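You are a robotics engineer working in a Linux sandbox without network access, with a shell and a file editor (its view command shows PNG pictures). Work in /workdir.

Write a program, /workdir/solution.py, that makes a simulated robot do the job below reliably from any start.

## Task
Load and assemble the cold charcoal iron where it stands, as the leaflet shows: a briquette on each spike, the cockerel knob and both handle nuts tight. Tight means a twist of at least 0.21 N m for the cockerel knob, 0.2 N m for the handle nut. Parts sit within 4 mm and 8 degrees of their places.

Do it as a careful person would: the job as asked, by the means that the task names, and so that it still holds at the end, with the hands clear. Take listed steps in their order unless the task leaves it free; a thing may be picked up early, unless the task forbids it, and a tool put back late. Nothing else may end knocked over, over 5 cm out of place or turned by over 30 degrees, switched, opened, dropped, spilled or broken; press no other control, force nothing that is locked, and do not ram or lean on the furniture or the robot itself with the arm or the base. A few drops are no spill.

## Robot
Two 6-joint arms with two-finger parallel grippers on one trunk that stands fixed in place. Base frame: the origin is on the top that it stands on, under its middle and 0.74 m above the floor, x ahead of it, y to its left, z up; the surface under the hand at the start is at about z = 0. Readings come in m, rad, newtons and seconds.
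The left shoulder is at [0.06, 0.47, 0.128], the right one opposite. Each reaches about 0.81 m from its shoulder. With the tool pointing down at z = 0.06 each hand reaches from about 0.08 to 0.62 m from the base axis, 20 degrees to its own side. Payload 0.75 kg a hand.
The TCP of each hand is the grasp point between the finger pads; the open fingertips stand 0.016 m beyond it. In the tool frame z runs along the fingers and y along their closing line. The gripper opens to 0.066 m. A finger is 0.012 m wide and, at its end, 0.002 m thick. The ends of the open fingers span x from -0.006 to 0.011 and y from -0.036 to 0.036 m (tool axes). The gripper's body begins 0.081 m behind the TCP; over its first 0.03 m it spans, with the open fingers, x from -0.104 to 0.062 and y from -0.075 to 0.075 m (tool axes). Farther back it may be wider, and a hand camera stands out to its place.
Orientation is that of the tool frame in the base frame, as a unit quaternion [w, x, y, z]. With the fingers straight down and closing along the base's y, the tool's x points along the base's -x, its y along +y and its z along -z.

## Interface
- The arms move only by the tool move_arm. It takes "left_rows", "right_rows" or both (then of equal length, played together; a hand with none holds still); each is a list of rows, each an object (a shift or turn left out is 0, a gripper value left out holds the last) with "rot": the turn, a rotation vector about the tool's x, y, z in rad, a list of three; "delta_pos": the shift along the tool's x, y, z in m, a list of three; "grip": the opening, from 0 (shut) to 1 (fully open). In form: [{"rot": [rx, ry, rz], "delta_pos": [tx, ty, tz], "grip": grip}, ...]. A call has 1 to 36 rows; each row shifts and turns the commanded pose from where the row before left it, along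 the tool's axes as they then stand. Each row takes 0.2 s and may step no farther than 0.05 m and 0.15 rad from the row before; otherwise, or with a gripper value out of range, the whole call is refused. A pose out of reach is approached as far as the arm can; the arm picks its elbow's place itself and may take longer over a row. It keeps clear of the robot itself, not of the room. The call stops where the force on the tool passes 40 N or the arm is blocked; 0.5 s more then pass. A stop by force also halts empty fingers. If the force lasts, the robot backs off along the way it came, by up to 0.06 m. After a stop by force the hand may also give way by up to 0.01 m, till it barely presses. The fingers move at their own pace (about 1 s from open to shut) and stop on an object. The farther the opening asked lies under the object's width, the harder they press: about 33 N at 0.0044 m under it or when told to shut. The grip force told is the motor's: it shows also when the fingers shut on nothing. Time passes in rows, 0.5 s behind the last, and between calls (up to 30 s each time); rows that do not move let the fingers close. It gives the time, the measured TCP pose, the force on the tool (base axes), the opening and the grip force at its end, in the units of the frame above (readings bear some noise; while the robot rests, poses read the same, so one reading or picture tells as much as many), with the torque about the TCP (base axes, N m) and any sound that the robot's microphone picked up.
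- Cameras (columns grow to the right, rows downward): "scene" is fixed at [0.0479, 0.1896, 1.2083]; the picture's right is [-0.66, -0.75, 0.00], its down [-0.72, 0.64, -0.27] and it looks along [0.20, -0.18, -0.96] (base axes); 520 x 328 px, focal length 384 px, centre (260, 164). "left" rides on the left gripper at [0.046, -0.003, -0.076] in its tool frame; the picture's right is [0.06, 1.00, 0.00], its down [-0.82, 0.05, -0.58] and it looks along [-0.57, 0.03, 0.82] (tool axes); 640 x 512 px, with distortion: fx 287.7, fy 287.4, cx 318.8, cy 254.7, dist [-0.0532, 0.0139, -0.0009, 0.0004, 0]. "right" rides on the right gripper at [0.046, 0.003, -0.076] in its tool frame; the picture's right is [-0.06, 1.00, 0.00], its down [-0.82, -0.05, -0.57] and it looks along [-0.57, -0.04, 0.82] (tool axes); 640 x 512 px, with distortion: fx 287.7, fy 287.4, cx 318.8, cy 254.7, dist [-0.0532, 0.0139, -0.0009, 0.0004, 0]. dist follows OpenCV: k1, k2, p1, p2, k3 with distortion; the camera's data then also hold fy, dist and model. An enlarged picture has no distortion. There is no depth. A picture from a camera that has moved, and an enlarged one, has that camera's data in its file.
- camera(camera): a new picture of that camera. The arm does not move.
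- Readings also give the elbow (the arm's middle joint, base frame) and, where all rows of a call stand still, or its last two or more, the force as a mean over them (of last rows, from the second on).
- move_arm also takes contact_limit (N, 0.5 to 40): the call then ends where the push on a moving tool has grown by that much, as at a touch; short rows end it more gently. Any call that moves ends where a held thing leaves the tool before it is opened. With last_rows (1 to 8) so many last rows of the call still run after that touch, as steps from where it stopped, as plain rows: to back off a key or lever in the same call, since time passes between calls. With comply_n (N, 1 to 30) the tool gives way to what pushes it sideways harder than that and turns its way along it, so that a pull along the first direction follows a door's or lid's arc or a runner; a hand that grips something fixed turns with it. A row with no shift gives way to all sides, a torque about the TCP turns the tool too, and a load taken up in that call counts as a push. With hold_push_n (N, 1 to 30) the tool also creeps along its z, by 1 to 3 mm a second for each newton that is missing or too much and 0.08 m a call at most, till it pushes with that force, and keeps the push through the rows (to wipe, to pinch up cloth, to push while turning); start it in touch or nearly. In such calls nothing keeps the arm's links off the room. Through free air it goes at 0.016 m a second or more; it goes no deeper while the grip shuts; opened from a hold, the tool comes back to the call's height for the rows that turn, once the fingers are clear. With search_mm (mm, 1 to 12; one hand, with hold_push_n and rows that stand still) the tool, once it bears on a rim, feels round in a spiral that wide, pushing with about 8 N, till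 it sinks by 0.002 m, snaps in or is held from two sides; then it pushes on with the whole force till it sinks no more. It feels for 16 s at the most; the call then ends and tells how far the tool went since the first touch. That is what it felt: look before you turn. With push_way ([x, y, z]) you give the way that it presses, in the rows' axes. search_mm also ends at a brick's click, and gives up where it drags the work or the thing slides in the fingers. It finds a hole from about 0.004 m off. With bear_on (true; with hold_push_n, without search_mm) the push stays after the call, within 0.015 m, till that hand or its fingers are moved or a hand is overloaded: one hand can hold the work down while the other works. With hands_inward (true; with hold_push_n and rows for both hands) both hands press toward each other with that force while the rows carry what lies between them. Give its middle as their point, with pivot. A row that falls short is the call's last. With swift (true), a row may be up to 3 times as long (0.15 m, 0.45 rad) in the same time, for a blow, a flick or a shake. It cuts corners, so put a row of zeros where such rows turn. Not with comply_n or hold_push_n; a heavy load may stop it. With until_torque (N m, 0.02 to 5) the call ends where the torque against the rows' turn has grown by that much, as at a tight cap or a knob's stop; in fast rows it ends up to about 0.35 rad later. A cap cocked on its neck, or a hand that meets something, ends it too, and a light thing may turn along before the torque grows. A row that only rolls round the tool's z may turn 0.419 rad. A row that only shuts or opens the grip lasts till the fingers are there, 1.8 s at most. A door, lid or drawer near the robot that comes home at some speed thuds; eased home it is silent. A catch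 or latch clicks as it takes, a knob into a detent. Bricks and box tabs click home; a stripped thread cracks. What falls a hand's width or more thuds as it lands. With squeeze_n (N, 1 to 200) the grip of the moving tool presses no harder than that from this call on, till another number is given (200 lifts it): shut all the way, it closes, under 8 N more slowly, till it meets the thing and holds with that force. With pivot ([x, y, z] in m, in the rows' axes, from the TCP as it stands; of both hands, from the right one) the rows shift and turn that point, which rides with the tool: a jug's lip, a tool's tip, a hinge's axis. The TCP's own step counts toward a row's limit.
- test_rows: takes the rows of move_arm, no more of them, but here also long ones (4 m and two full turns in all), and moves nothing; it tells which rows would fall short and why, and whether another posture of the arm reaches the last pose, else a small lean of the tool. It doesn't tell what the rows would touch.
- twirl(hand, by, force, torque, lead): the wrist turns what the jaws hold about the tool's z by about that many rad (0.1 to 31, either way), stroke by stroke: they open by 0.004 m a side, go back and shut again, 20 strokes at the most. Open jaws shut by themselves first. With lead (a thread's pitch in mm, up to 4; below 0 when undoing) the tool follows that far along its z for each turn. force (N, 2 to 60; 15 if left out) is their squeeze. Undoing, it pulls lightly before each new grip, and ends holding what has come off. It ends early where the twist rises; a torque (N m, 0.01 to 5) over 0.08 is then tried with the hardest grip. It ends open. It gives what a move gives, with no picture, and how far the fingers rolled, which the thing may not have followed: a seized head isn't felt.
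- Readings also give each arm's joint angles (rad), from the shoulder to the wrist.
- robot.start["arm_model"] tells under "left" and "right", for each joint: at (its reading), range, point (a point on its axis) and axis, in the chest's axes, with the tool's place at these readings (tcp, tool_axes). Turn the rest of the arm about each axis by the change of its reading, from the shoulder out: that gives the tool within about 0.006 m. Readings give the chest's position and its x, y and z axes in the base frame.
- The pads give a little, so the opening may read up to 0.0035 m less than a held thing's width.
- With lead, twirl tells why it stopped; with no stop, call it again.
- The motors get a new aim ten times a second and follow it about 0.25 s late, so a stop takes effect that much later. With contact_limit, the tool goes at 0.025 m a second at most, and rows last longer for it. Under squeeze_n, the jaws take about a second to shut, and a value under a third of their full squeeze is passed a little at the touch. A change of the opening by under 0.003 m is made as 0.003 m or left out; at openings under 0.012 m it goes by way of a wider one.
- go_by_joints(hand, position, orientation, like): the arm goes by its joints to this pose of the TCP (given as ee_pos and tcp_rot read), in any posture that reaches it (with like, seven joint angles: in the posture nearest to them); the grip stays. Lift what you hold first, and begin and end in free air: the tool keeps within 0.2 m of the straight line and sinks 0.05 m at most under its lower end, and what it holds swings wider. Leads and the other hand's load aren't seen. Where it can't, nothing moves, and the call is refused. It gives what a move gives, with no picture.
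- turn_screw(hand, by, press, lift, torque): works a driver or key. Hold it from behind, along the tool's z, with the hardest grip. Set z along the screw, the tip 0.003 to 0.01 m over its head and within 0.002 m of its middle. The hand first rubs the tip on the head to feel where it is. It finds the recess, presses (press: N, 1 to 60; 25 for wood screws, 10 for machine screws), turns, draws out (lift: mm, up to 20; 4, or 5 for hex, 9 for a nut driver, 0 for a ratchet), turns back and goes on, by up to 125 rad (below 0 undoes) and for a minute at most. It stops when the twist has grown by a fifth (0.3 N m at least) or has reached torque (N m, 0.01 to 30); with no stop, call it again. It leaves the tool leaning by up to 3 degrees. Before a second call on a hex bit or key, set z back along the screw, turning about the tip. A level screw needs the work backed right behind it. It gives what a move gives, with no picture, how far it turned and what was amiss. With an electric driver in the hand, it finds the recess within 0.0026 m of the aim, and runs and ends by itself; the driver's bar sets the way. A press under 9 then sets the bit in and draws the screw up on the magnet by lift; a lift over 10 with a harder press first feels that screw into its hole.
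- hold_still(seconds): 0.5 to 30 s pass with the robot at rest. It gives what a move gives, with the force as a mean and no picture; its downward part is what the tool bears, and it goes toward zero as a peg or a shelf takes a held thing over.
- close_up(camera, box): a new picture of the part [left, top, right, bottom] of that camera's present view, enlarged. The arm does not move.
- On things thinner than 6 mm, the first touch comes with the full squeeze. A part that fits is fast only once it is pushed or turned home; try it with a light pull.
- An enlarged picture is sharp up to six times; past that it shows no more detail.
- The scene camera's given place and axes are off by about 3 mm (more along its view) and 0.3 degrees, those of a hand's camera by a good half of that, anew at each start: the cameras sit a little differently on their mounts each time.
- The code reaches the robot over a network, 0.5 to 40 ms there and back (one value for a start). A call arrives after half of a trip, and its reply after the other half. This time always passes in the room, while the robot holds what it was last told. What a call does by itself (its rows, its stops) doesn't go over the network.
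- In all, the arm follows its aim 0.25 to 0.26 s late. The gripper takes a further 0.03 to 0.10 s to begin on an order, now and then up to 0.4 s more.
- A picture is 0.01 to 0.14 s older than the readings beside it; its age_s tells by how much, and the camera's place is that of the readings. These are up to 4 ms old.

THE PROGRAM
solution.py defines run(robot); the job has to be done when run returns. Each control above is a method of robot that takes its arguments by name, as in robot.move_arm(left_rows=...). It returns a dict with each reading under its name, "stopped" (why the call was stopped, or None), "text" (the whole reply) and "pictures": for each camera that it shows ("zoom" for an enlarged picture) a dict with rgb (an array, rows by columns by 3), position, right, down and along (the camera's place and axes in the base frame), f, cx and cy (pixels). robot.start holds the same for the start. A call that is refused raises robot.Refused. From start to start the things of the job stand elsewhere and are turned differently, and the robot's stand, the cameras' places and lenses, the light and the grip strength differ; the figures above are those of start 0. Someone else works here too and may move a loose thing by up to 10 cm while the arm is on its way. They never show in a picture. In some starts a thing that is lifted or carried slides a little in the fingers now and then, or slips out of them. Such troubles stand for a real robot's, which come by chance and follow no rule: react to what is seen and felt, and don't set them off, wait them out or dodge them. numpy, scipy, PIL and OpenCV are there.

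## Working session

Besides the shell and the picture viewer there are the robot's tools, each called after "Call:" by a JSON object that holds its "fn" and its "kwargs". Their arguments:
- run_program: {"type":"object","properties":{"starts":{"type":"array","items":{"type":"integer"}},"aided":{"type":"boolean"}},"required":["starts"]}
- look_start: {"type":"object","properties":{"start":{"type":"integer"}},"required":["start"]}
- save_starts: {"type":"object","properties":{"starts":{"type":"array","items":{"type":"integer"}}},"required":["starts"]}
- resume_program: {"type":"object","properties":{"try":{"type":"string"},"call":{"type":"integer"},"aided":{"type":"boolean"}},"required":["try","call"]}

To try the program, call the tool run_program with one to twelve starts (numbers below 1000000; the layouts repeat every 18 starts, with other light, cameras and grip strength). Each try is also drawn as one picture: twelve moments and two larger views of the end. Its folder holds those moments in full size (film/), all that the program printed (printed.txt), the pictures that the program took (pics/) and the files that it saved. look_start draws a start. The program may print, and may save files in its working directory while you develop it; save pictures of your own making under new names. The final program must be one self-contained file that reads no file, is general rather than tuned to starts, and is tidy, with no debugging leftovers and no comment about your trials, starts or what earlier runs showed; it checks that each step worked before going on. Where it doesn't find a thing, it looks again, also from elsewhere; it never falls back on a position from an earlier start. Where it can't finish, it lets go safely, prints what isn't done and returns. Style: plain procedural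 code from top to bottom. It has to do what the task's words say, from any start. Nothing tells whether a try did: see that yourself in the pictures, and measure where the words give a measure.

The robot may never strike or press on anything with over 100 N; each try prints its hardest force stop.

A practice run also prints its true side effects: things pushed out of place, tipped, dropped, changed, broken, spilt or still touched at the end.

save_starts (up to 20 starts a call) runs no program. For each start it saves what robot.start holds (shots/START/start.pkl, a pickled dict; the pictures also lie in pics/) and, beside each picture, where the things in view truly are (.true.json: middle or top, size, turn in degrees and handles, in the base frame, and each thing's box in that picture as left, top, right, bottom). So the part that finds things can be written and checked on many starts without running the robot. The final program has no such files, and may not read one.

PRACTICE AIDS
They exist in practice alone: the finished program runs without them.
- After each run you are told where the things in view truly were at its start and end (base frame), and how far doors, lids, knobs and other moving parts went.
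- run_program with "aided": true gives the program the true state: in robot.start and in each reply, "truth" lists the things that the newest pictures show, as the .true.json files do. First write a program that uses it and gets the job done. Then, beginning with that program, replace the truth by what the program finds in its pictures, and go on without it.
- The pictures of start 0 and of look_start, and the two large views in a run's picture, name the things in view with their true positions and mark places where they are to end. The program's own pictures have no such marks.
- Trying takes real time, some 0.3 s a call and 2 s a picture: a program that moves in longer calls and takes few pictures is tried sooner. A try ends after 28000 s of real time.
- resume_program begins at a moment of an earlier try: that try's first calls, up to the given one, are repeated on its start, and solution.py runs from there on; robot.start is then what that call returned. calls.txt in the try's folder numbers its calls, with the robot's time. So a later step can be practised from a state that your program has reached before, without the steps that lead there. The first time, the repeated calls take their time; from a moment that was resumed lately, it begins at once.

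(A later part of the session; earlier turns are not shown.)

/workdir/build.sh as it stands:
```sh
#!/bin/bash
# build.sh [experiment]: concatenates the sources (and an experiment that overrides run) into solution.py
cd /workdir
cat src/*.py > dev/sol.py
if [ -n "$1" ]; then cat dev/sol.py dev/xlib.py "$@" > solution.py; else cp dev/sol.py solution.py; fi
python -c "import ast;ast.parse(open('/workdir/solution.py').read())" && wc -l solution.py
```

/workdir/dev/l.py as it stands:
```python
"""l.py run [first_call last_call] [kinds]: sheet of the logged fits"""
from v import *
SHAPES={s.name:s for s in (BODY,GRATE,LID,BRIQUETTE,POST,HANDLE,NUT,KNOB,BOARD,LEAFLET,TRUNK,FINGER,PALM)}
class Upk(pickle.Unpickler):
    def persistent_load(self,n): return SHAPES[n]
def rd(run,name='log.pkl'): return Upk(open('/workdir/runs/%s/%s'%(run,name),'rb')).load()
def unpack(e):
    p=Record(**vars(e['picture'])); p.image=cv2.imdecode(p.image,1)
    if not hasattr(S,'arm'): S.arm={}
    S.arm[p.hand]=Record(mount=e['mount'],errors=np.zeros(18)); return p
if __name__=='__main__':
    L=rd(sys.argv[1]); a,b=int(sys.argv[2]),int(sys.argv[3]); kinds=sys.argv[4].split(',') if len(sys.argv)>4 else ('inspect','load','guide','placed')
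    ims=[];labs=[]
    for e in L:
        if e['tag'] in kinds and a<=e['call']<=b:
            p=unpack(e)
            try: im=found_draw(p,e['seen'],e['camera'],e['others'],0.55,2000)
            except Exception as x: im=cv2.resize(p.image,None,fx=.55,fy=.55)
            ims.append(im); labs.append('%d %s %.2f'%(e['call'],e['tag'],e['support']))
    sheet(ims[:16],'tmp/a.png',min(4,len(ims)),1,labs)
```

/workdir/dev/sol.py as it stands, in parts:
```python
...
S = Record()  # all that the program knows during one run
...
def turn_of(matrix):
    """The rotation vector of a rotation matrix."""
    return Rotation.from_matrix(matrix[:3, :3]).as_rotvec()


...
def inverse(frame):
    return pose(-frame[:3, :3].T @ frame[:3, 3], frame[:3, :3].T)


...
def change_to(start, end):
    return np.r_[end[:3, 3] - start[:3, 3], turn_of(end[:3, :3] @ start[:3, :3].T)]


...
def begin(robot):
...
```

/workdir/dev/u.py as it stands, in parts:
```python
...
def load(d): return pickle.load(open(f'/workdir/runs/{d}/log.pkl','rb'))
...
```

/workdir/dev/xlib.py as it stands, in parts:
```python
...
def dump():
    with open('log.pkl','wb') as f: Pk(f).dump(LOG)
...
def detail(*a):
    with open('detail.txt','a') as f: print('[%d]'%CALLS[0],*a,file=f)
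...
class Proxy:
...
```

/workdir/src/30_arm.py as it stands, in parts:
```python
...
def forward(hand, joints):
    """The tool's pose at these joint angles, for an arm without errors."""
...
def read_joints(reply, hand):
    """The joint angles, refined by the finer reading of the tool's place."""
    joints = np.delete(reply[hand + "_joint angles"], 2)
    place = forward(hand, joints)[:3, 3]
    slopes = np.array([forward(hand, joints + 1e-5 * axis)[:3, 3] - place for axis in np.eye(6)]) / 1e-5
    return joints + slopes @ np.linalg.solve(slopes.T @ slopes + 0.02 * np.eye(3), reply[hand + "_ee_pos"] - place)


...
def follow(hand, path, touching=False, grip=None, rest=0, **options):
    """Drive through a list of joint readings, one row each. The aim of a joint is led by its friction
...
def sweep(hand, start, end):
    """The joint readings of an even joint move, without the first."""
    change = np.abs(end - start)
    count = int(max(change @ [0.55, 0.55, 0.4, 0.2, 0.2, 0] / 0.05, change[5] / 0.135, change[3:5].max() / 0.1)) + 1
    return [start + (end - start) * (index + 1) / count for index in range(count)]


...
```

```bash
cd /workdir && export OMP_NUM_THREADS=1 OPENBLAS_NUM_THREADS=1 && cat > dev/t20.py <<'E'
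from l import *
np.set_printoptions(precision=1,suppress=True,linewidth=200)
out=pickle.load(open('runs/%s/out.pkl'%sys.argv[1],'rb')); h=sys.argv[2]
def jac(q):
    T=forward(h,q); return np.array([change_to(T,forward(h,q+1e-6*a)) for a in np.eye(6)]).T/1e-6
q0=out[0]['q']
for o in out:
    tau=jac(o['q']).T@np.r_[o['F'],o['M']]
    print('%-7s'%o['tag'],(o['q']-q0)*1000,'tau',np.array2string(tau,precision=2,floatmode='fixed'))
E
python dev/t20.py 023_start1 left; tail -3 runs/023_start1/calls.txt
```

```text
still   [0. 0. 0. 0. 0. 0.] tau [ 0.49 -7.49 -5.79 -0.02 -5.54  0.02]
still   [ 0.1  0.2 -0.   0.  -0.3  0. ] tau [ 0.85 -7.66 -5.97  0.05 -5.78 -0.02]
still   [ 0.1  0.1  0.5  0.  -1.   0. ] tau [ 0.87 -7.48 -5.89  0.12 -5.78 -0.01]
still   [ 0.1  0.5  0.5  0.1 -1.3  0. ] tau [ 0.58 -7.14 -5.73  0.02 -5.79 -0.01]
still   [-0.   0.5  0.2  0.  -2.1  0. ] tau [ 0.60 -7.74 -6.03 -0.01 -5.81 -0.00]
still   [ 0.1  0.7  0.2  0.1 -2.4  0. ] tau [ 0.58 -7.55 -5.92 -0.02 -5.78  0.02]
roll+   [ 0.1  0.8  0.3  0.1 -2.3  0. ] tau [ 0.21 -7.80 -6.06 -0.16 -5.82  0.03]
roll+   [ 0.1  1.4 -0.4 -0.  -2.2  0. ] tau [ 0.58 -7.31 -5.79  0.02 -5.74 -0.05]
roll+   [ 0.1  1.7 -0.3  0.  -2.4  0. ] tau [ 1.30 -7.01 -5.62  0.20 -5.68 -0.03]
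roll+   [ 0.3  2.2  0.2  0.1 -1.8  0. ] tau [ 1.04 -7.20 -5.73  0.16 -5.71  0.00]
roll+   [ 0.4  2.4  0.2  0.1 -2.   0. ] tau [ 0.42 -7.19 -5.81 -0.05 -5.91  0.03]
roll+   [ 0.4  2.5  0.3  0.1 -2.   0. ] tau [ 1.01 -7.30 -5.73  0.10 -5.58  0.02]
roll+   [ 0.5  2.6  0.4  0.2 -1.8  0. ] tau [ 0.44 -7.06 -5.64 -0.02 -5.65  0.00]
roll+   [ 0.6  2.8  0.4  0.2 -2.1  0. ] tau [ 0.72 -7.44 -5.85  0.03 -5.70  0.04]
roll+   [ 0.6  2.9  0.4  0.2 -2.1  0. ] tau [ 0.42 -7.11 -5.67 -0.07 -5.68 -0.01]
roll+   [ 1.   2.6  0.1  0.3 -2.4  0. ] tau [ 0.94 -7.61 -5.91  0.07 -5.64 -0.01]
roll+   [ 1.   2.8  0.1  0.4 -2.7  0. ] tau [ 0.45 -6.96 -5.53 -0.08 -5.48  0.02]
roll+   [ 1.1  3.4 -0.5  0.3 -2.5  0. ] tau [ 0.32 -6.87 -5.54 -0.08 -5.64  0.01]
roll-   [ 1.1  3.5 -0.4  0.3 -2.5  0. ] tau [ 1.09 -6.88 -5.58  0.17 -5.71  0.03]
roll-   [ 1.   3.6 -0.4  0.3 -2.4  0. ] tau [ 0.60 -7.24 -5.77 -0.00 -5.74 -0.00]
roll-   [ 1.1  3.6  0.   0.3 -3.5  0. ] tau [ 0.60 -6.77 -5.54  0.03 -5.72  0.03]
roll-   [ 1.1  3.6  0.   0.3 -3.5  0. ] tau [ 0.24 -7.33 -5.73 -0.13 -5.51 -0.01]
roll-   [ 0.8  4.2  0.2  0.3 -3.7  0. ] tau [ 1.07 -6.60 -5.41  0.17 -5.62 -0.02]
roll-   [ 0.9  4.4  0.2  0.3 -3.9  0. ] tau [ 0.57 -6.83 -5.61 -0.01 -5.83 -0.03]
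roll-   [ 0.9  4.5  0.3  0.3 -3.9  0. ] tau [ 0.91 -7.14 -5.73  0.10 -5.73  0.03]
roll-   [ 0.9  4.6  0.3  0.3 -3.9  0. ] tau [ 0.31 -7.22 -5.73 -0.11 -5.65 -0.02]
roll-   [ 0.9  4.8  0.4  0.3 -3.9  0. ] tau [ 0.51 -6.36 -5.27 -0.01 -5.56 -0.02]
roll-   [ 0.9  4.8  0.4  0.3 -3.9  0. ] tau [ 0.98 -6.90 -5.66  0.10 -5.85 -0.02]
roll-   [ 1.   5.4 -0.3  0.3 -4.   0. ] tau [ 1.00 -6.85 -5.56  0.10 -5.67  0.01]
roll-   [ 1.2  5.3 -0.2  0.4 -3.7  0. ] tau [ 0.50 -6.73 -5.52 -0.01 -5.73  0.02]
pitch+  [ 1.2  5.3 -0.2  0.4 -3.7  0. ] tau [ 0.62 -7.44 -5.88 -0.04 -5.76 -0.00]
pitch+  [ 1.4  5.4 -0.1  0.4 -3.6  0. ] tau [ 0.50 -7.08 -5.62 -0.08 -5.55  0.03]
pitch+  [ 1.4  5.6 -0.   0.4 -3.5  0. ] tau [ 0.24 -6.57 -5.42 -0.09 -5.65 -0.00]
pitch+  [ 1.4  5.7 -0.1  0.4 -3.8  0. ] tau [ 0.34 -6.16 -5.15 -0.06 -5.49 -0.01]
pitch+  [ 1.7  5.8 -0.  -0.1 -3.8  0. ] tau [ 0.78 -6.73 -5.50  0.07 -5.66 -0.01]
pitch+  [ 1.7  5.9  0.  -0.1 -3.8  0. ] tau [ 1.07 -6.66 -5.52  0.18 -5.79 -0.00]
pitch+  [ 1.7  5.9  0.  -0.1 -3.8  0. ] tau [ 1.19 -6.37 -5.31  0.21 -5.62 -0.05]
pitch+  [ 1.7  6.   0.1 -0.1 -3.8  0. ] tau [ 0.56 -6.54 -5.39  0.00 -5.62  0.00]
pitch+  [ 1.5  6.1  0.  -0.2 -4.1  0. ] tau [ 1.12 -6.51 -5.34  0.17 -5.52  0.02]
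pitch+  [ 1.5  6.1  0.  -0.2 -4.1  0. ] tau [ 1.27 -6.22 -5.19  0.23 -5.49 -0.02]
pitch+  [ 1.4  6.2  0.1 -0.2 -4.   0. ] tau [ 0.26 -5.99 -5.08 -0.07 -5.51 -0.01]
pitch+  [ 1.4  6.2  0.1 -0.2 -4.   0. ] tau [ 0.78 -6.29 -5.31  0.06 -5.71  0.00]
pitch-  [ 2.   6.4  0.2 -2.  -4.   0. ] tau [ 0.74 -6.39 -5.31  0.04 -5.61 -0.01]
pitch-  [ 2.   6.5  0.2 -2.  -4.   0. ] tau [ 0.61 -6.36 -5.19 -0.01 -5.33  0.03]
pitch-  [ 2.   6.7 -0.1 -2.  -3.9  0. ] tau [ 0.74 -6.31 -5.22  0.04 -5.46 -0.03]
pitch-  [ 2.1  6.9 -0.1 -2.  -4.2  0. ] tau [ 0.80 -6.07 -5.24  0.08 -5.82 -0.02]
pitch-  [ 2.1  6.9 -0.1 -2.  -4.2  0. ] tau [ 0.78 -6.28 -5.17  0.06 -5.39 -0.03]
pitch-  [ 2.1  7.1 -0.  -2.  -4.2  0. ] tau [ 0.55 -5.61 -4.91 -0.02 -5.55  0.01]
pitch-  [ 2.1  7.1 -0.  -2.  -4.2  0. ] tau [ 1.10 -5.70 -4.97  0.20 -5.55  0.03]
pitch-  [ 2.2  7.2  0.1 -1.9 -4.   0. ] tau [ 0.59 -6.08 -5.18  0.00 -5.64  0.06]
pitch-  [ 2.2  7.2  0.1 -1.9 -4.   0. ] tau [ 0.63 -5.96 -5.07  0.02 -5.53  0.01]
pitch-  [ 2.2  7.2  0.1 -1.9 -4.   0. ] tau [ 1.20 -6.26 -5.29  0.23 -5.68 -0.00]
pitch-  [ 2.2  7.3  0.1 -1.9 -4.   0. ] tau [ 0.46 -5.85 -5.08 -0.05 -5.67  0.03]
pitch-  [ 2.3  7.3  0.  -1.9 -4.3  0. ] tau [ 0.27 -6.21 -5.14 -0.14 -5.41 -0.01]
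x+      [ 2.3  7.5  0.1 -1.9 -4.3  0. ] tau [ 0.12 -6.07 -5.17 -0.15 -5.63  0.00]
x+      [ 2.3  7.5  0.1 -1.9 -4.3  0. ] tau [ 1.05 -5.41 -4.81  0.18 -5.54  0.01]
x+      [ 2.3  7.6  0.2 -1.9 -4.3  0. ] tau [ 0.77 -6.61 -5.37  0.04 -5.47  0.04]
x+      [ 2.3  7.6  0.2 -1.9 -4.3  0. ] tau [ 0.98 -5.97 -5.10  0.12 -5.56  0.03]
x+      [ 2.3  7.6  0.2 -1.9 -4.3  0. ] tau [ 0.25 -6.52 -5.39 -0.14 -5.64 -0.00]
x+      [ 2.3  7.7  0.3 -1.9 -4.2  0. ] tau [ 0.63 -6.51 -5.39 -0.02 -5.63  0.01]
x+      [ 2.3  7.7  0.3 -1.9 -4.2  0. ] tau [ 0.63 -6.02 -5.14  0.00 -5.64 -0.00]
x+      [ 2.3  7.7  0.3 -1.9 -4.2  0. ] tau [ 1.26 -6.27 -5.20  0.18 -5.44  0.03]
x+      [ 2.3  7.8  0.3 -1.9 -4.2  0. ] tau [ 0.24 -6.02 -5.06 -0.12 -5.42  0.03]
x+      [ 2.3  7.8  0.3 -1.9 -4.2  0. ] tau [ 0.41 -5.82 -4.87 -0.06 -5.18  0.01]
x+      [ 2.3  7.9  0.2 -1.9 -4.5  0. ] tau [ 1.16 -5.41 -4.79  0.21 -5.46  0.00]
x+      [ 2.4  8.1  0.4 -1.8 -4.3  0. ] tau [ 0.04 -5.85 -5.04 -0.19 -5.57  0.02]
x-      [ 2.4  8.1  0.4 -1.8 -4.3  0. ] tau [ 0.59 -5.65 -4.94  0.01 -5.55  0.02]
x-      [ 2.4  8.1  0.4 -1.8 -4.3  0. ] tau [ 0.48 -5.87 -4.99 -0.05 -5.41  0.03]
x-      [ 2.5  8.7 -0.2 -1.9 -4.2  0. ] tau [ 0.92 -5.08 -4.55  0.13 -5.28 -0.02]
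x-      [ 2.5  8.7 -0.2 -1.9 -4.2  0. ] tau [ 0.51 -5.64 -4.92 -0.03 -5.53  0.01]
x-      [ 2.5  8.7 -0.2 -1.9 -4.2  0. ] tau [ 0.61 -5.74 -4.99  0.03 -5.59  0.00]
x-      [ 2.5  8.8 -0.1 -1.9 -4.1  0. ] tau [ 0.43 -6.14 -5.13 -0.04 -5.46  0.02]
x-      [ 2.6  8.8 -0.1 -1.8 -4.   0. ] tau [ 0.36 -5.93 -4.98 -0.09 -5.33  0.06]
x-      [ 2.6  8.8 -0.1 -1.8 -4.   0. ] tau [ 0.57 -6.17 -5.17  0.01 -5.49  0.02]
x-      [ 2.6  8.8 -0.1 -1.8 -4.   0. ] tau [ 0.76 -5.36 -4.79  0.09 -5.54 -0.02]
x-      [ 2.6  8.9 -0.  -1.8 -4.   0. ] tau [ 0.91 -5.30 -4.71  0.14 -5.40  0.01]
x-      [ 2.6  8.9 -0.  -1.8 -4.   0. ] tau [ 0.92 -5.87 -5.04  0.11 -5.54  0.00]
x-      [ 2.6  8.9 -0.  -1.8 -4.   0. ] tau [ 0.31 -5.73 -4.94 -0.12 -5.48 -0.01]
77 59.4 s move_arm
78 60.1 s move_arm
79 60.8 s move_arm
```

```bash
cd /workdir && export OMP_NUM_THREADS=1 OPENBLAS_NUM_THREADS=1 && cat > dev/x10.py <<'E'
def run(robot):
    begin(robot); S.robot=Proxy(robot); h='left'
    np.set_printoptions(precision=2, suppress=True, linewidth=200)
    q=np.array([0.6,0.1,1.4,0,1.64,0.0])
    r=follow(h,sweep(h,S.arm[h].joints,q),rest=3)
    last=[forward(h,read_joints(r,h))]
    def do(row,n,calls=1):
        for k in range(calls): r=robot.move_arm(left_rows=[row]*n)
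        T=forward(h,read_joints(r,h)); d=inverse(last[0])@T; last[0]=T
        detail(row,n,calls,'per row mm',d[:3,3]*1000/n/calls,'mrad',turn_of(d)*1000/n/calls)
    do({'rot':[0,0,0.05]},2)
    for a in (0.0004,0.002,0.0045,0.0055,0.008,0.0124,0.0146,0.0154): do({'rot':[0,0,a]},30)
    do({'rot':[0,0,-0.1]},15)
    for a in (0.002,0.0045,0.0055,0.008,0.0124): do({'rot':[0,0,-a]},1,10)
    do({'delta_pos':[0,0.005,0]},2)
    for a in (0.00012,0.0003,0.00045,0.00055,0.0008,0.00124,0.00156): do({'delta_pos':[0,a,0]},30)
    do({'delta_pos':[0,-0.01,0]},12)
    for a in (0.0003,0.00055,0.00124): do({'delta_pos':[0,-a,0]},1,10)
    r=robot.move_arm(left_rows=[{'delta_pos':[0.00033,0.00124,0],'rot':[0.0021,0.0034,0.0126]}]); detail(r['text'][:900])
E
./build.sh dev/x10.py
```

```text
2000 solution.py
```

Call:
{"fn": "run_program", "kwargs": {"starts": [1]}}

```text
start 1: the program ran to its end; ended at 172 s after 101 calls; force stops 0; side effects: none; picture: runs/024_start1/film.png
truly, at the start (base frame, m): fire grate middle [0.24, 0.187, 0.033], turned -107.0 degrees; charcoal briquette middle [0.25, -0.225, 0.029], turned -90.0 degrees; charcoal briquette middle [0.146, -0.295, 0.021], turned 136.0 degrees; charcoal briquette middle [0.22, -0.331, 0.029], turned -7.0 degrees; charcoal briquette middle [0.31, -0.225, 0.029], turned -90.0 degrees; charcoal briquette middle [0.314, -0.394, 0.029], turned 105.0 degrees; charcoal briquette middle [0.263, -0.39, 0.029], turned -35.0 degrees; iron lid middle [0.432, 0.211, 0.056], turned -90.0 degrees; handle post middle [0.495, -0.11, 0.036], turned -65.0 degrees; handle post middle [0.449, -0.247, 0.036], turned -105.0 degrees; wooden handle middle [0.372, -0.341, 0.018], turned 92.0 degrees;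 cockerel knob middle [0.488, -0.008, 0.018], turned -114.0 degrees; handle nut middle [0.467, -0.159, 0.016], turned -93.0 degrees; handle nut middle [0.475, -0.389, 0.016], turned 77.0 degrees; charcoal iron body middle [0.325, -0.058, 0.049], turned -90.0 degrees; beige work board middle [0.36, -0.05, 0.011], turned -90.0 degrees
truly, at the end (base frame, m): fire grate middle [0.24, 0.187, 0.033], turned -107.0 degrees; charcoal briquette middle [0.25, -0.225, 0.029], turned -90.0 degrees; charcoal briquette middle [0.146, -0.295, 0.021], turned 136.0 degrees; charcoal briquette middle [0.22, -0.331, 0.029], turned -7.0 degrees; charcoal briquette middle [0.31, -0.225, 0.029], turned -90.0 degrees; charcoal briquette middle [0.314, -0.394, 0.029], turned 105.0 degrees; charcoal briquette middle [0.263, -0.39, 0.029], turned -35.0 degrees; iron lid middle [0.432, 0.211, 0.056], turned -90.0 degrees; handle post middle [0.495, -0.11, 0.036], turned -65.0 degrees; handle post middle [0.449, -0.247, 0.036], turned -105.0 degrees; wooden handle middle [0.372, -0.341, 0.018], turned 92.0 degrees; cockerel knob middle [0.488, -0.008, 0.018], turned -114.0 degrees; handle nut middle [0.467, -0.159, 0.016], turned -93.0 degrees; handle nut middle [0.475, -0.389, 0.016], turned 77.0 degrees; teal t-shirt middle [0.389, 0.459, 0.036], its own corners (two of the hem, then the upper outer ends) [[0.385, 0.538, 0.005], [0.393, 0.466, 0.005], [0.291, 0.41, 0.005], [0.466, 0.514, 0.005]], the middle of its top edge [0.366, 0.375, 0.009], 21% lying open; washing tray middle [0.38, 0.462, 0.03], turned -90.0 degrees
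```

```bash
cd /workdir && cat runs/024_start1/detail.txt
```

```text
[1] {'rot': [0, 0, 0.05]} 2 1 per row mm [ 0.07  0.38 -0.02] mrad [-0.29 -2.36 49.11]
[1] {'rot': [0, 0, 0.0004]} 30 1 per row mm [ 0.02  0.04 -0.02] mrad [ 0.01 -0.02  0.15]
[1] {'rot': [0, 0, 0.002]} 30 1 per row mm [ 0.02  0.   -0.01] mrad [0.02 0.01 2.08]
[1] {'rot': [0, 0, 0.0045]} 30 1 per row mm [ 0.01  0.   -0.01] mrad [-0.02 -0.07  4.29]
[1] {'rot': [0, 0, 0.0055]} 30 1 per row mm [ 0.01  0.01 -0.01] mrad [-0.06 -0.05  5.83]
[1] {'rot': [0, 0, 0.008]} 30 1 per row mm [ 0.01 -0.03 -0.02] mrad [ 0.16 -0.05  7.97]
[1] {'rot': [0, 0, 0.0124]} 30 1 per row mm [-0.   -0.   -0.02] mrad [-0.12 -0.   12.48]
[1] {'rot': [0, 0, 0.0146]} 30 1 per row mm [ 0.03 -0.   -0.01] mrad [ 0.06  0.1  14.48]
[1] {'rot': [0, 0, 0.0154]} 30 1 per row mm [ 0.01  0.03 -0.01] mrad [-0.17  0.07 15.59]
[1] {'rot': [0, 0, -0.1]} 15 1 per row mm [-0.05 -0.02 -0.01] mrad [  0.18  -0.04 -99.35]
[1] {'rot': [0, 0, -0.002]} 1 10 per row mm [ 0.03  0.02 -0.03] mrad [ 0.06  0.03 -1.81]
[1] {'rot': [0, 0, -0.0045]} 1 10 per row mm [-0.03  0.05 -0.02] mrad [-0.16 -0.08 -5.42]
[1] {'rot': [0, 0, -0.0055]} 1 10 per row mm [-0.02 -0.07 -0.01] mrad [ 0.01  0.06 -5.12]
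[1] {'rot': [0, 0, -0.008]} 1 10 per row mm [-0.02 -0.03  0.  ] mrad [ 0.06 -0.19 -7.76]
[1] {'rot': [0, 0, -0.0124]} 1 10 per row mm [0.01 0.05 0.01] mrad [  0.17  -0.11 -12.8 ]
[1] {'delta_pos': [0, 0.005, 0]} 2 1 per row mm [ 0.95  4.97 -0.36] mrad [-0.07 -0.09 -2.53]
[1] {'delta_pos': [0, 0.00012, 0]} 30 1 per row mm [-0.01  0.07 -0.01] mrad [0.   0.03 0.  ]
[1] {'delta_pos': [0, 0.0003, 0]} 30 1 per row mm [0.   0.29 0.  ] mrad [ 0.04 -0.02  0.02]
[1] {'delta_pos': [0, 0.00045, 0]} 30 1 per row mm [-0.01  0.51 -0.  ] mrad [ 0.   -0.    0.01]
[1] {'delta_pos': [0, 0.00055, 0]} 30 1 per row mm [ 0.    0.58 -0.  ] mrad [-0.    0.03 -0.01]
[1] {'delta_pos': [0, 0.0008, 0]} 30 1 per row mm [-0.01  0.81  0.01] mrad [-0.01 -0.04  0.02]
[1] {'delta_pos': [0, 0.00124, 0]} 30 1 per row mm [ 0.03  1.21 -0.03] mrad [-0.03 -0.06 -0.06]
[1] {'delta_pos': [0, 0.00156, 0]} 30 1 per row mm [-0.    1.58  0.03] mrad [0.06 0.03 0.05]
[1] {'delta_pos': [0, -0.01, 0]} 12 1 per row mm [-0.24 -9.88  0.3 ] mrad [0.25 1.07 0.03]
[1] {'delta_pos': [0, -0.0003, 0]} 1 10 per row mm [ 0.01 -0.22  0.12] mrad [-0.01 -0.05 -0.18]
[1] {'delta_pos': [0, -0.00055, 0]} 1 10 per row mm [-0.06 -0.48 -0.04] mrad [-0.05 -0.14 -0.  ]
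[1] {'delta_pos': [0, -0.00124, 0]} 1 10 per row mm [ 0.   -1.19  0.  ] mrad [-0.19  0.14  0.  ]
[1] t: 172.0
left_ee_pos: [0.3987, 0.2678, 0.2382]
left_tcp_rot: [-0.003, 0.373, 0.928, 0.004]
left_wrist_force: [12.3, -6.9, 5.0]
left_wrist_torque: [0.06, 0.25, 0.0]
left_width: 0.0659
left_grip_force: 0.0
left_joint angles: [0.541, 0.126, 0.0, 1.379, -0.007, 1.644, -0.223]
left_elbow: [0.1431, 0.42, 0.418]
right_ee_pos: [0.26, -0.3659, 0.3442]
right_tcp_rot: [-0.006, 0.001, 1.0, -0.003]
right_wrist_force: [-0.6, -0.6, -0.2]
right_wrist_torque: [-0.02, -0.02, 0.02]
right_width: 0.0659
right_grip_force: 0.1
right_joint angles: [0.478, -0.358, 0.0, 1.538, 0.002, 1.976, 0.48]
right_elbow: [0.0161, -0.493, 0.4301]
left joints allow a turn about the tool's z of: [2.793, -3.142]
chest position: [-0.0001, 0.0001, 0.128]
chest axes: [[1.0, 0.0, 0.0], [0.0, 1.0, 0.0], [0.0, 0.0, 1.0]]
```

```bash
cd /workdir && export OMP_NUM_THREADS=1 OPENBLAS_NUM_THREADS=1 && python - <<'E'
import pickle
out=pickle.load(open('runs/023_start1/out.pkl','rb'))
for k in (0,5,6,17,29,41,53,65,77): print(out[k]['tag'],out[k]['raw'],out[k]['pos'],out[k]['rot'],out[k]['F'],out[k]['M'])
E
head -12 runs/023_start1/calls.txt; cat runs/023_start1/printed.txt; grep -n "def begin" -A25 src/60_survey.py
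```

```text
still [1.148, 1.012, 0.0, 0.051, -0.15, 1.899, 0.267] [0.325, -0.0498, 0.1882] [0.114, 0.396, 0.911, -0.007] [11.4, -24.4, 16.2] [0.25, 0.25, 0.05]
still [1.148, 1.012, 0.0, 0.051, -0.15, 1.897, 0.267] [0.3252, -0.0503, 0.1878] [0.113, 0.396, 0.911, -0.007] [11.6, -25.1, 16.2] [0.19, 0.17, 0.04]
roll+ [1.148, 1.012, 0.0, 0.051, -0.15, 1.897, 0.267] [0.3252, -0.0503, 0.1877] [0.113, 0.396, 0.911, -0.007] [12.1, -24.7, 16.5] [0.14, 0.14, 0.04]
roll+ [1.148, 1.016, 0.0, 0.051, -0.15, 1.897, 0.267] [0.3247, -0.0508, 0.1865] [0.113, 0.396, 0.911, -0.006] [11.6, -24.1, 14.7] [0.11, 0.12, 0.02]
roll- [1.148, 1.018, 0.0, 0.051, -0.15, 1.895, 0.267] [0.3247, -0.0511, 0.1853] [0.112, 0.396, 0.911, -0.006] [11.4, -24.4, 14.3] [0.04, 0.1, 0.02]
pitch+ [1.15, 1.018, 0.0, 0.051, -0.15, 1.895, 0.267] [0.3248, -0.0512, 0.1847] [0.113, 0.396, 0.911, -0.005] [10.9, -24.4, 13.4] [0.01, 0.03, 0.0]
pitch- [1.15, 1.019, 0.0, 0.051, -0.152, 1.895, 0.267] [0.3247, -0.0514, 0.1841] [0.113, 0.397, 0.911, -0.005] [11.0, -22.7, 13.1] [0.03, 0.0, 0.0]
x+ [1.15, 1.019, 0.0, 0.051, -0.152, 1.895, 0.267] [0.3246, -0.0515, 0.1835] [0.112, 0.397, 0.911, -0.005] [11.7, -23.3, 12.5] [0.01, 0.0, 0.02]
x- [1.15, 1.021, 0.0, 0.051, -0.152, 1.895, 0.267] [0.3245, -0.0515, 0.1832] [0.112, 0.397, 0.911, -0.005] [11.1, -23.0, 12.2] [0.0, -0.03, -0.01]
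1 4.0 s move_arm
2 4.7 s move_arm
3 5.4 s move_arm
4 6.2 s move_arm
5 6.9 s move_arm
6 7.6 s move_arm
7 8.3 s move_arm
8 9.1 s move_arm
9 9.8 s move_arm
10 10.5 s move_arm
11 11.2 s move_arm
12 12.0 s move_arm
10:def begin(robot):
11-    S.robot, S.arm, S.busy = robot, {}, {hand: True for hand in HANDS}
12-    S.landmarks, S.sightings, S.doubt = [], [], np.zeros((0, 0))
13-    S.fixtures, S.parts, S.iron_in_doubt = [thing(TRUNK, pose())], [], False
14-    for hand in HANDS:
15-        lens = robot.start["pictures"][hand]
16-        S.arm[hand] = Record(errors=np.zeros(18), lens=lens, load=None, ground=None,
17-                             mount=inverse(read_pose(robot.start, hand)) @ camera_pose(lens))
18-        take_reading(hand, robot.start)
19-
20-
21-def overview(hand, place, pitch):
22-    """A wide picture from high above. The first one also tells the table's usual tones."""
23-    use(hand)
24-    travel(hand, tool_pose(place, pitch=pitch * DEG), FULL_OPENING)
25-    picture = look(hand)
26-    if S.arm[hand].ground is None:
27-        camera = camera_of(picture)
28-        shown = tones(picture.image)[cover(picture, camera, own_fingers(picture, camera)) == 0]
29-        S.arm[hand].ground = np.median(shown[shown[:, 0] > np.median(shown[:, 0]) - 0.4], axis=0)
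30-    return picture
31-
32-
33-def rough_sighting(picture, frame, yaws, radius):
34-    """Find the body with a camera whose pose may still be some degrees off."""
35-    camera = camera_of(picture)
```

```bash
cd /workdir && export OMP_NUM_THREADS=1 OPENBLAS_NUM_THREADS=1 && python - <<'E'
import pickle
for k in range(18):
    s=pickle.load(open(f'shots/{k}/start.pkl','rb'))
    print(k,s['left_joint angles'],s['right_joint angles'])
print([j['range'] for j in s['arm_model']['left']['joints']] if isinstance(s['arm_model']['left'],dict) and 'joints' in s['arm_model']['left'] else s['arm_model']['left'])
E
grep -n "last = " src/30_arm.py; cat src/60_survey.py src/45_calib.py
```

```text
0 [-0.002, -0.061, 0.0, 1.504, -0.002, 1.71, -0.003] [0.532, -0.063, 0.0, 1.491, 0.002, 1.728, 0.527]
1 [1.117, 0.843, 0.0, 0.206, 0.002, 2.112, 1.112] [0.48, -0.361, 0.0, 1.541, 0.0, 1.972, 0.48]
2 [1.107, 0.654, 0.0, 0.55, 0.0, 1.944, 1.1] [0.499, -0.253, 0.0, 1.717, -0.002, 1.689, 0.497]
3 [0.958, 0.606, 0.0, 0.649, 0.002, 1.904, 0.953] [0.667, -0.045, 0.0, 1.595, 0.002, 1.604, 0.665]
4 [0.002, -0.066, 0.0, 1.731, -0.003, 1.491, 0.002] [0.646, -0.091, 0.0, 1.304, -0.002, 1.941, 0.642]
5 [0.96, 0.607, 0.0, 0.646, 0.002, 1.906, 0.955] [0.855, -0.087, 0.0, 1.403, 0.0, 1.84, 0.852]
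6 [0.003, -0.033, 0.0, 1.347, -0.002, 1.841, 0.002] [0.855, -0.072, 0.0, 1.375, 0.0, 1.852, 0.85]
7 [1.107, 0.677, 0.0, 0.52, 0.002, 1.963, 1.101] [0.183, -0.117, 0.0, 1.466, 0.0, 1.808, 0.182]
8 [1.098, 0.661, 0.0, 0.469, 0.0, 2.03, 1.091] [0.429, -0.016, 0.0, 1.419, -0.002, 1.752, 0.426]
9 [0.0, -0.047, 0.0, 1.422, -0.002, 1.782, -0.003] [0.262, -0.073, 0.0, 1.433, -0.002, 1.792, 0.26]
10 [0.953, 0.557, 0.0, 0.735, 0.0, 1.868, 0.948] [0.639, -0.171, 0.0, 1.508, 0.002, 1.819, 0.635]
11 [1.094, 0.564, 0.0, 0.721, 0.0, 1.873, 1.087] [0.62, -0.253, 0.0, 1.388, -0.002, 2.021, 0.616]
12 [1.11, 0.717, 0.0, 0.445, 0.0, 1.997, 1.105] [0.859, 0.012, 0.0, 1.288, 0.002, 1.85, 0.853]
13 [1.105, 0.648, 0.0, 0.574, 0.0, 1.937, 1.098] [0.293, -0.281, 0.0, 1.663, -0.002, 1.773, 0.291]
14 [1.094, 0.553, 0.0, 0.74, 0.002, 1.866, 1.089] [0.642, -0.099, 0.0, 1.286, -0.002, 1.967, 0.639]
15 [-0.002, -0.333, 0.0, 1.587, 0.0, 1.901, -0.003] [0.464, -0.298, 0.0, 1.534, -0.002, 1.918, 0.459]
16 [-0.003, -0.063, 0.0, 1.543, -0.002, 1.676, -0.003] [0.396, -0.38, 0.0, 1.833, 0.002, 1.7, 0.393]
17 [0.003, -0.066, 0.0, 1.731, -0.002, 1.491, 0.0] [0.532, -0.195, 0.0, 1.415, -0.002, 1.934, 0.531]
{'at': [0.00384, -0.0658, 0.0, 1.73119, -0.00157, 1.49069, 0.00017], 'range': [[-3.05433, 3.05433], [-1.81514, 1.22173], [0.0, 0.0], [0.03491, 3.10669], [-3.05433, 3.05433], [-1.8326, 2.19911], [-3.05433, 3.05433]], 'point': [[0.06, 0.47, -0.048], [0.06, 0.47, 0.0], [0.06, 0.47, 0.0], [0.0997, 0.4699, 0.3033], [0.2988, 0.4691, 0.2844], [0.3983, 0.4687, 0.275], [0.3968, 0.4689, 0.1703]], 'axis': [[0.0, 0.0, -1.0], [0.0038, 1.0, 0.0], [0.0, 0.0, 0.0], [0.0038, 1.0, 0.0], [-0.9955, 0.0038, 0.0944], [0.0039, 1.0, 0.0015], [0.0144, -0.0016, 0.9999]], 'slides': [False, False, False, False, False, False, False], 'tcp':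 [0.3955, 0.469, 0.0753], 'tool_axes': [[-0.9999, 0.003, 0.0136], [0.003, 1.0, 0.0015], [-0.0136, 0.0015, -0.9999]]}
97:    last = forward(hand, joints + slack(joints)[0] + lead)
107:        last = forward(hand, aim)


# ---------------------------------------------------------------- getting to know the arms and the table

OVERVIEWS = {"right": [((0.32, -0.1, 0.26), 0), ((0.41, -0.09, 0.25), -8), ((0.42, -0.28, 0.25), 0),
                       ((0.29, -0.28, 0.25), 0), ((0.25, -0.26, 0.25), 22)],
             "left": [((0.32, 0.07, 0.26), 0), ((0.41, 0.12, 0.25), -8), ((0.33, 0.22, 0.25), 0), ((0.26, 0.2, 0.25), 15)]}


def begin(robot):
    S.robot, S.arm, S.busy = robot, {}, {hand: True for hand in HANDS}
    S.landmarks, S.sightings, S.doubt = [], [], np.zeros((0, 0))
    S.fixtures, S.parts, S.iron_in_doubt = [thing(TRUNK, pose())], [], False
    for hand in HANDS:
        lens = robot.start["pictures"][hand]
        S.arm[hand] = Record(errors=np.zeros(18), lens=lens, load=None, ground=None,
                             mount=inverse(read_pose(robot.start, hand)) @ camera_pose(lens))
        take_reading(hand, robot.start)


def overview(hand, place, pitch):
    """A wide picture from high above. The first one also tells the table's usual tones."""
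    use(hand)
    travel(hand, tool_pose(place, pitch=pitch * DEG), FULL_OPENING)
    picture = look(hand)
    if S.arm[hand].ground is None:
        camera = camera_of(picture)
        shown = tones(picture.image)[cover(picture, camera, own_fingers(picture, camera)) == 0]
        S.arm[hand].ground = np.median(shown[shown[:, 0] > np.median(shown[:, 0]) - 0.4], axis=0)
    return picture


def rough_sighting(picture, frame, yaws, radius):
    """Find the body with a camera whose pose may still be some degrees off."""
    camera = camera_of(picture)
    guesses = [thing(BODY, frame @ spin(EZ, yaw * DEG)) for yaw in yaws]
    fits = []
    for seen in search(guesses, picture, camera, radius, detail=3 * MM)[:6]:
        doubt = seen_from(camera, seen.frame, 5, 3) + spread((10, 10, 1), (0.1, 0.1, 4))
        for reach in (12 * MM, 4 * MM):
            seen = fit(BODY, seen.frame, [(picture, camera)], doubt, reach=reach)
        fits.append(seen)
    best = max(fits, key=lambda seen: seen.support ** 3 * seen.length)
    return best if best.support > 0.85 and best.length > 0.3 else None


def sight(landmark, picture, shift=1.0, rotation=0.5, others=()):
    """Fit a landmark in a picture and add that to the calibration. Gives the fit, if it is good."""
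    camera = camera_of(picture)
    seen = fit(landmark.shape, landmark.frame, [(picture, camera)], seen_from(camera, landmark.frame, shift, rotation), others)
    if seen.support < 0.8 or seen.length < 0.08:
        return None
    add_sighting(landmark, picture, camera, seen)
    return seen


def calibration_views(hand, count):
    """Poses that look at the body and differ as much as possible in their joint angles."""
    middle = carry(S.body.frame, np.array([15, 0, 60]) * MM)
    tools = [viewpoint(middle, yaw * DEG, pitch * DEG, roll * DEG, distance) for yaw in range(-180, 180, 30)
             for pitch in (-35, -15, 0, 20) for roll in (-25, 0, 25) for distance in (0.2, 0.25)]
    tools = [tool for tool in tools if tool[2, 3] > 0.15 and tool[0, 3] < 0.42 and strain(hand, tool, 0.015) < 2.5]
    joints = np.array([joints_for(hand, tool) for tool in tools]) * [2, 1.5, 1, 1.5, 1.5, 0.6]
    apart, chosen = norm(joints - np.median(joints, axis=0)), []
    while len(chosen) < count and apart.max() > 0:
        index = apart.argmax()
        if is_free(hand, tools[index], room=35 * MM):
            chosen.append(index)
            apart = np.minimum(apart, norm(joints - joints[index]))
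        apart[index] = 0
    return [tools[index] for index in sorted(chosen, key=lambda index: joints[index, 5])]


def calibrate_arm(hand):
    """Find the iron's body, then work out this arm's errors from how it looks from many sides."""
    for place, pitch in OVERVIEWS[hand]:
        picture = overview(hand, place, pitch)
        if S.landmarks:
            seen = rough_sighting(picture, S.body.frame, range(-8, 9, 4), 0.05)
        else:
            below = ray_to_level(picture, camera_of(picture), picture.centre * [1, 0.5], BOARD_HEIGHT * MM)
            seen = rough_sighting(picture, pose(below), range(0, 360, 5), 0.16)
        if seen:
            break
    else:
        raise Trouble("the iron's body was not found")
    if not S.landmarks:
        level = pose(np.r_[seen.frame[:2, 3], BOARD_HEIGHT * MM], turn(EZ * np.arctan2(seen.frame[1, 0], seen.frame[0, 0])))
        S.body = make_landmark(BODY, level, spread((50, 50, 0.2), (0.05, 0.05, 10)))
        S.fixtures.append(S.body)
    pictures, earlier = [picture], list(S.sightings)
    add_sighting(S.body, picture, camera_of(picture), seen)
    calibrate()
    for tool in calibration_views(hand, 8):
        try:
            travel(hand, tool)
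        except Trouble:
            continue
        pictures.append(look(hand, carry(S.body.frame, BODY.corners), 15 * MM))
        seen = rough_sighting(pictures[-1], S.body.frame, (-3, 0, 3), 0.025)
        if seen:
            add_sighting(S.body, pictures[-1], camera_of(pictures[-1]), seen)
            calibrate()
    S.sightings = earlier
    if sum(sight(S.body, picture) is not None for picture in pictures) < 5:
        raise Trouble("the " + hand + " arm could not be calibrated")
    calibrate()


# ---------------------------------------------------------------- calibration

ERROR_SIZES = np.r_[0.01, 0.012, 0.015, 0.04, 0.04, 0.04, [3 * MM] * 3, [0.3 * DEG] * 3, [2 * MM] * 3, [0.25 * DEG] * 3]


def seen_from(camera, frame, shift, rotation):
    """What a doubt about the camera's pose (mm, degrees) means for a pose that it sees."""
    lever = np.eye(6)
    lever[:3, 3:] = np.cross(frame[:3, 3] - camera[:3, 3], np.eye(3))
    return lever @ spread(shift, rotation) @ lever.T


def make_landmark(shape, frame, doubt):
    """A thing at rest whose pose is worked out together with the errors of the arms."""
    S.landmarks.append(Record(shape=shape, frame=frame, first=frame, stiffness=np.linalg.inv(doubt)))
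    return S.landmarks[-1]


def add_sighting(landmark, picture, camera, seen):
    blur = np.linalg.inv(np.eye(6) + seen.weight @ seen_from(camera, seen.frame, 0.15, 0.07))
    weight, pull = blur @ seen.weight, blur @ seen.pull
    S.sightings.append(Record(landmark=landmark, picture=Record(hand=picture.hand, joints=picture.joints),
                              camera=camera, frame=seen.frame, weight=weight,
                              offset=np.linalg.solve(weight + np.linalg.inv(spread(20, 10)), pull)))


def sighting_miss(sighting, errors, frame):
    moved = sighting.camera @ inverse(camera_of(sighting.picture, errors)) @ frame
    return change_to(sighting.frame, moved) - sighting.offset


def calibrate(rounds=2):
    """Fit the errors of both arms and the poses of the landmarks to all sightings."""
    for _ in range(rounds):
        errors = np.concatenate([S.arm[hand].errors for hand in HANDS])
        weight = linalg.block_diag(np.diag(np.tile(ERROR_SIZES, 2) ** -2), *[mark.stiffness for mark in S.landmarks])
        pull = -weight @ np.concatenate([errors] + [change_to(mark.first, mark.frame) for mark in S.landmarks])
        for sighting in S.sightings:
            hand, frame = sighting.picture.hand, sighting.landmark.frame
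            mark = [other is sighting.landmark for other in S.landmarks].index(True)
            columns = np.r_[18 * HANDS.index(hand) + np.arange(18), 36 + 6 * mark + np.arange(6)]
            miss = sighting_miss(sighting, S.arm[hand].errors, frame)
            if norm(miss[:3]) > 1 * MM or not hasattr(sighting, "slopes"):
                sighting.slopes = np.array([sighting_miss(sighting, S.arm[hand].errors + step[:18], nudged(frame, step[18:]))
                                            - miss for step in 1e-5 * np.eye(24)]).T / 1e-5
            doubt = sighting.slopes @ S.doubt[np.ix_(columns, columns)] @ sighting.slopes.T if columns[-1] < len(S.doubt) \
                else spread(10, 5)
            sighting.surprise = miss @ np.linalg.solve(np.eye(6) + sighting.weight @ doubt, sighting.weight) @ miss
            trusted = sighting.slopes.T @ sighting.weight / (1 + sighting.surprise / 40)
            weight[np.ix_(columns, columns)] += trusted @ sighting.slopes
            pull[columns] -= trusted @ miss
        S.doubt = np.linalg.inv(weight)
        change = S.doubt @ pull
        for index, hand in enumerate(HANDS):
            S.arm[hand].errors = S.arm[hand].errors + change[18 * index:18 * index + 18]
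        for mark, step in zip(S.landmarks, change[36:].reshape(-1, 6)):
            mark.frame = nudged(mark.frame, step)
```

View /workdir/runs/023_start1/film.png

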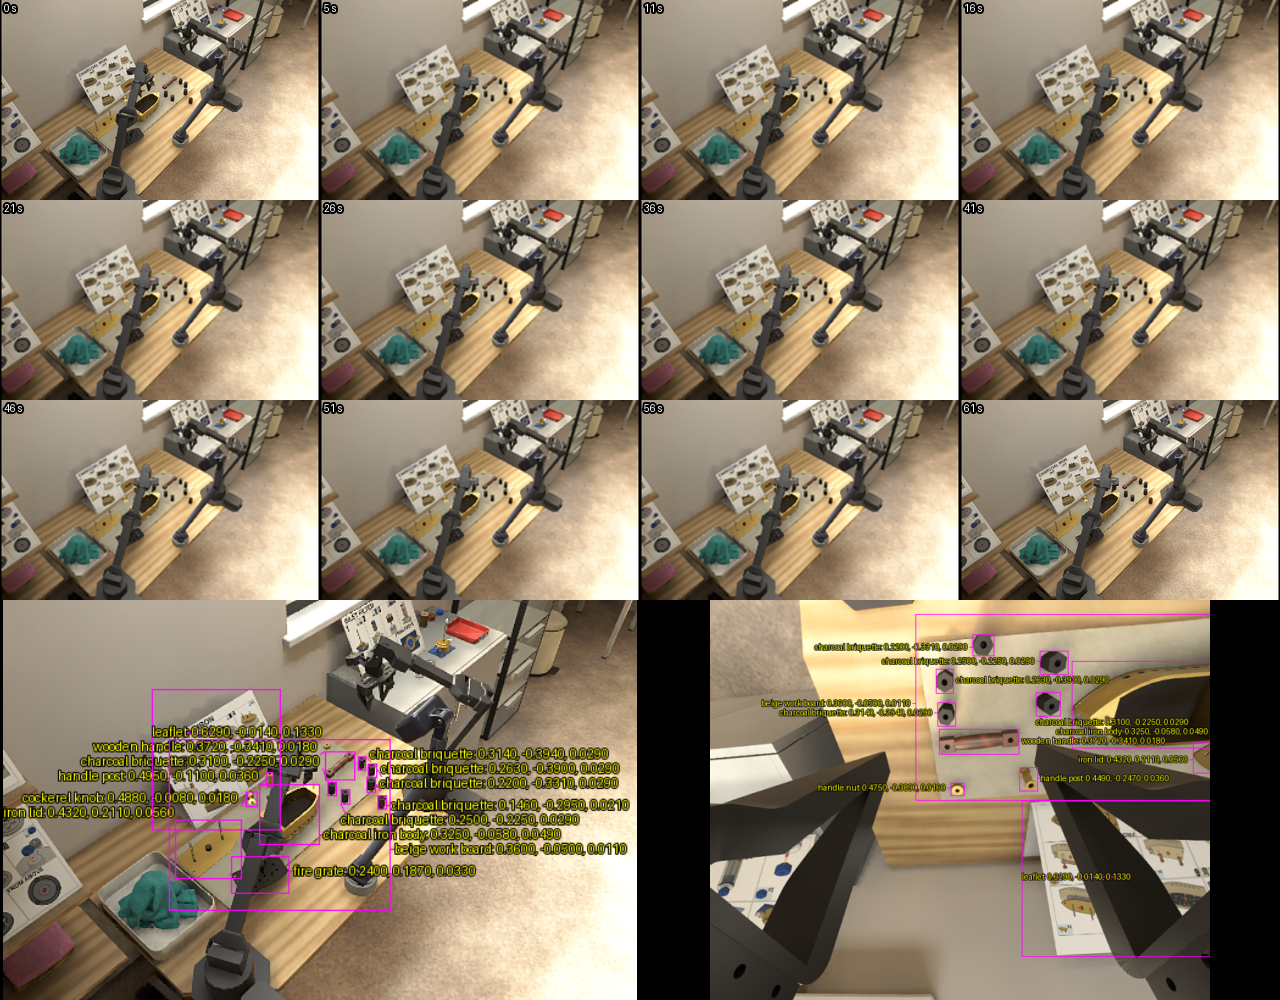

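```bash
cd /workdir && export OMP_NUM_THREADS=1 OPENBLAS_NUM_THREADS=1 && cat > dev/x10.py <<'E'
def run(robot):
    begin(robot); S.robot=Proxy(robot); h='left'
    np.set_printoptions(precision=1, suppress=True, linewidth=200)
    q=np.array([0.6,0.1,1.4,0,1.64,0.0])
    r=follow(h,sweep(h,S.arm[h].joints,q),rest=3)
    out=[]
    def do(rows,tag):
        r=robot.move_arm(left_rows=rows); j=read_joints(r,h)
        out.append(dict(tag=tag,rows=rows,q=j,raw=r['left_joint angles'],pos=r['left_ee_pos'],rot=r['left_tcp_rot'],F=r['left_wrist_force'],M=r['left_wrist_torque']))
    do([{'rot':[0,0,0.05]}],'big')
    for k in range(20): do([{'rot':[0,0,0.002]}],'roll+')
    for k in range(14): do([{'rot':[0,0,-0.05]},{'rot':[0,0,0.052]}],'wroll+')
    do([{'delta_pos':[0,0.005,0]}],'big')
    for k in range(20): do([{'delta_pos':[0,0.0003,0]}],'y+')
    for k in range(14): do([{'delta_pos':[0,0.0003,0],'rot':[0,0,-0.05]},{'rot':[0,0,0.05]}],'wy+')
    pickle.dump(out,open('out.pkl','wb'))
E
./build.sh dev/x10.py; cat > dev/t20.py <<'E'
from l import *
np.set_printoptions(precision=1,suppress=True,linewidth=200)
out=pickle.load(open('runs/%s/out.pkl'%sys.argv[1],'rb')); h=sys.argv[2]
q0=out[0]['q']; T0=forward(h,q0)
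for o in out:
    print('%-7s'%o['tag'],(o['q']-q0)*1000,'tcp',(inverse(T0)@forward(h,o['q']))[:3,3]*1000,o['F'],o['M'])
E
```

```text
1997 solution.py
```

Call:
{"fn": "run_program", "kwargs": {"starts": [4]}}

```text
start 4: the program ran to its end; ended at 60 s after 71 calls; force stops 0; side effects: none; picture: runs/025_start4/film.png
truly, at the start (base frame, m): fire grate middle [0.231, 0.204, 0.033], turned -124.0 degrees; charcoal briquette middle [0.158, -0.231, 0.021], turned -101.0 degrees; charcoal briquette middle [0.184, -0.381, 0.012], turned 88.0 degrees; charcoal briquette middle [0.256, -0.288, 0.029], turned 47.0 degrees; charcoal briquette middle [0.503, -0.28, 0.029], turned -99.0 degrees; charcoal briquette middle [0.298, -0.375, 0.029], turned -10.0 degrees; charcoal briquette middle [0.116, -0.288, 0.021], turned 104.0 degrees; iron lid middle [0.422, 0.177, 0.056], turned -90.0 degrees; handle post middle [0.504, -0.05, 0.036], turned -42.0 degrees; handle post middle [0.458, -0.24, 0.036], turned 13.0 degrees; wooden handle middle [0.421, -0.382, 0.018], turned 38.0 degrees; cockerel knob middle [0.514, 0.08, 0.015], turned 98.0 degrees; handle nut middle [0.44, -0.171, 0.016], turned -102.0 degrees; handle nut middle [0.318, -0.427, 0.016], turned 109.0 degrees; teal t-shirt middle [0.389, 0.459, 0.036], its own corners (two of the hem, then the upper outer ends) [[0.385, 0.538, 0.005], [0.393, 0.466, 0.005], [0.291, 0.41, 0.005], [0.466, 0.514, 0.005]], the middle of its top edge [0.366, 0.375, 0.009], 21% lying open; washing tray middle [0.38, 0.462, 0.03], turned -90.0 degrees
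truly, at the end (base frame, m): fire grate middle [0.231, 0.204, 0.033], turned -124.0 degrees; charcoal briquette middle [0.158, -0.231, 0.021], turned -101.0 degrees; charcoal briquette middle [0.184, -0.381, 0.012], turned 88.0 degrees; charcoal briquette middle [0.256, -0.288, 0.029], turned 47.0 degrees; charcoal briquette middle [0.503, -0.28, 0.029], turned -99.0 degrees; charcoal briquette middle [0.298, -0.375, 0.029], turned -10.0 degrees; charcoal briquette middle [0.116, -0.288, 0.021], turned 104.0 degrees; iron lid middle [0.422, 0.177, 0.056], turned -90.0 degrees; handle post middle [0.504, -0.05, 0.036], turned -42.0 degrees; handle post middle [0.458, -0.24, 0.036], turned 13.0 degrees; wooden handle middle [0.421, -0.382, 0.018], turned 38.0 degrees; cockerel knob middle [0.514, 0.08, 0.015], turned 98.0 degrees; handle nut middle [0.44, -0.171, 0.016], turned -102.0 degrees; handle nut middle [0.318, -0.427, 0.016], turned 109.0 degrees; teal t-shirt middle [0.389, 0.459, 0.036], its own corners (two of the hem, then the upper outer ends) [[0.385, 0.538, 0.005], [0.393, 0.466, 0.005], [0.291, 0.41, 0.005], [0.466, 0.514, 0.005]], the middle of its top edge [0.366, 0.375, 0.009], 21% lying open; washing tray middle [0.38, 0.462, 0.03], turned -90.0 degrees
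```

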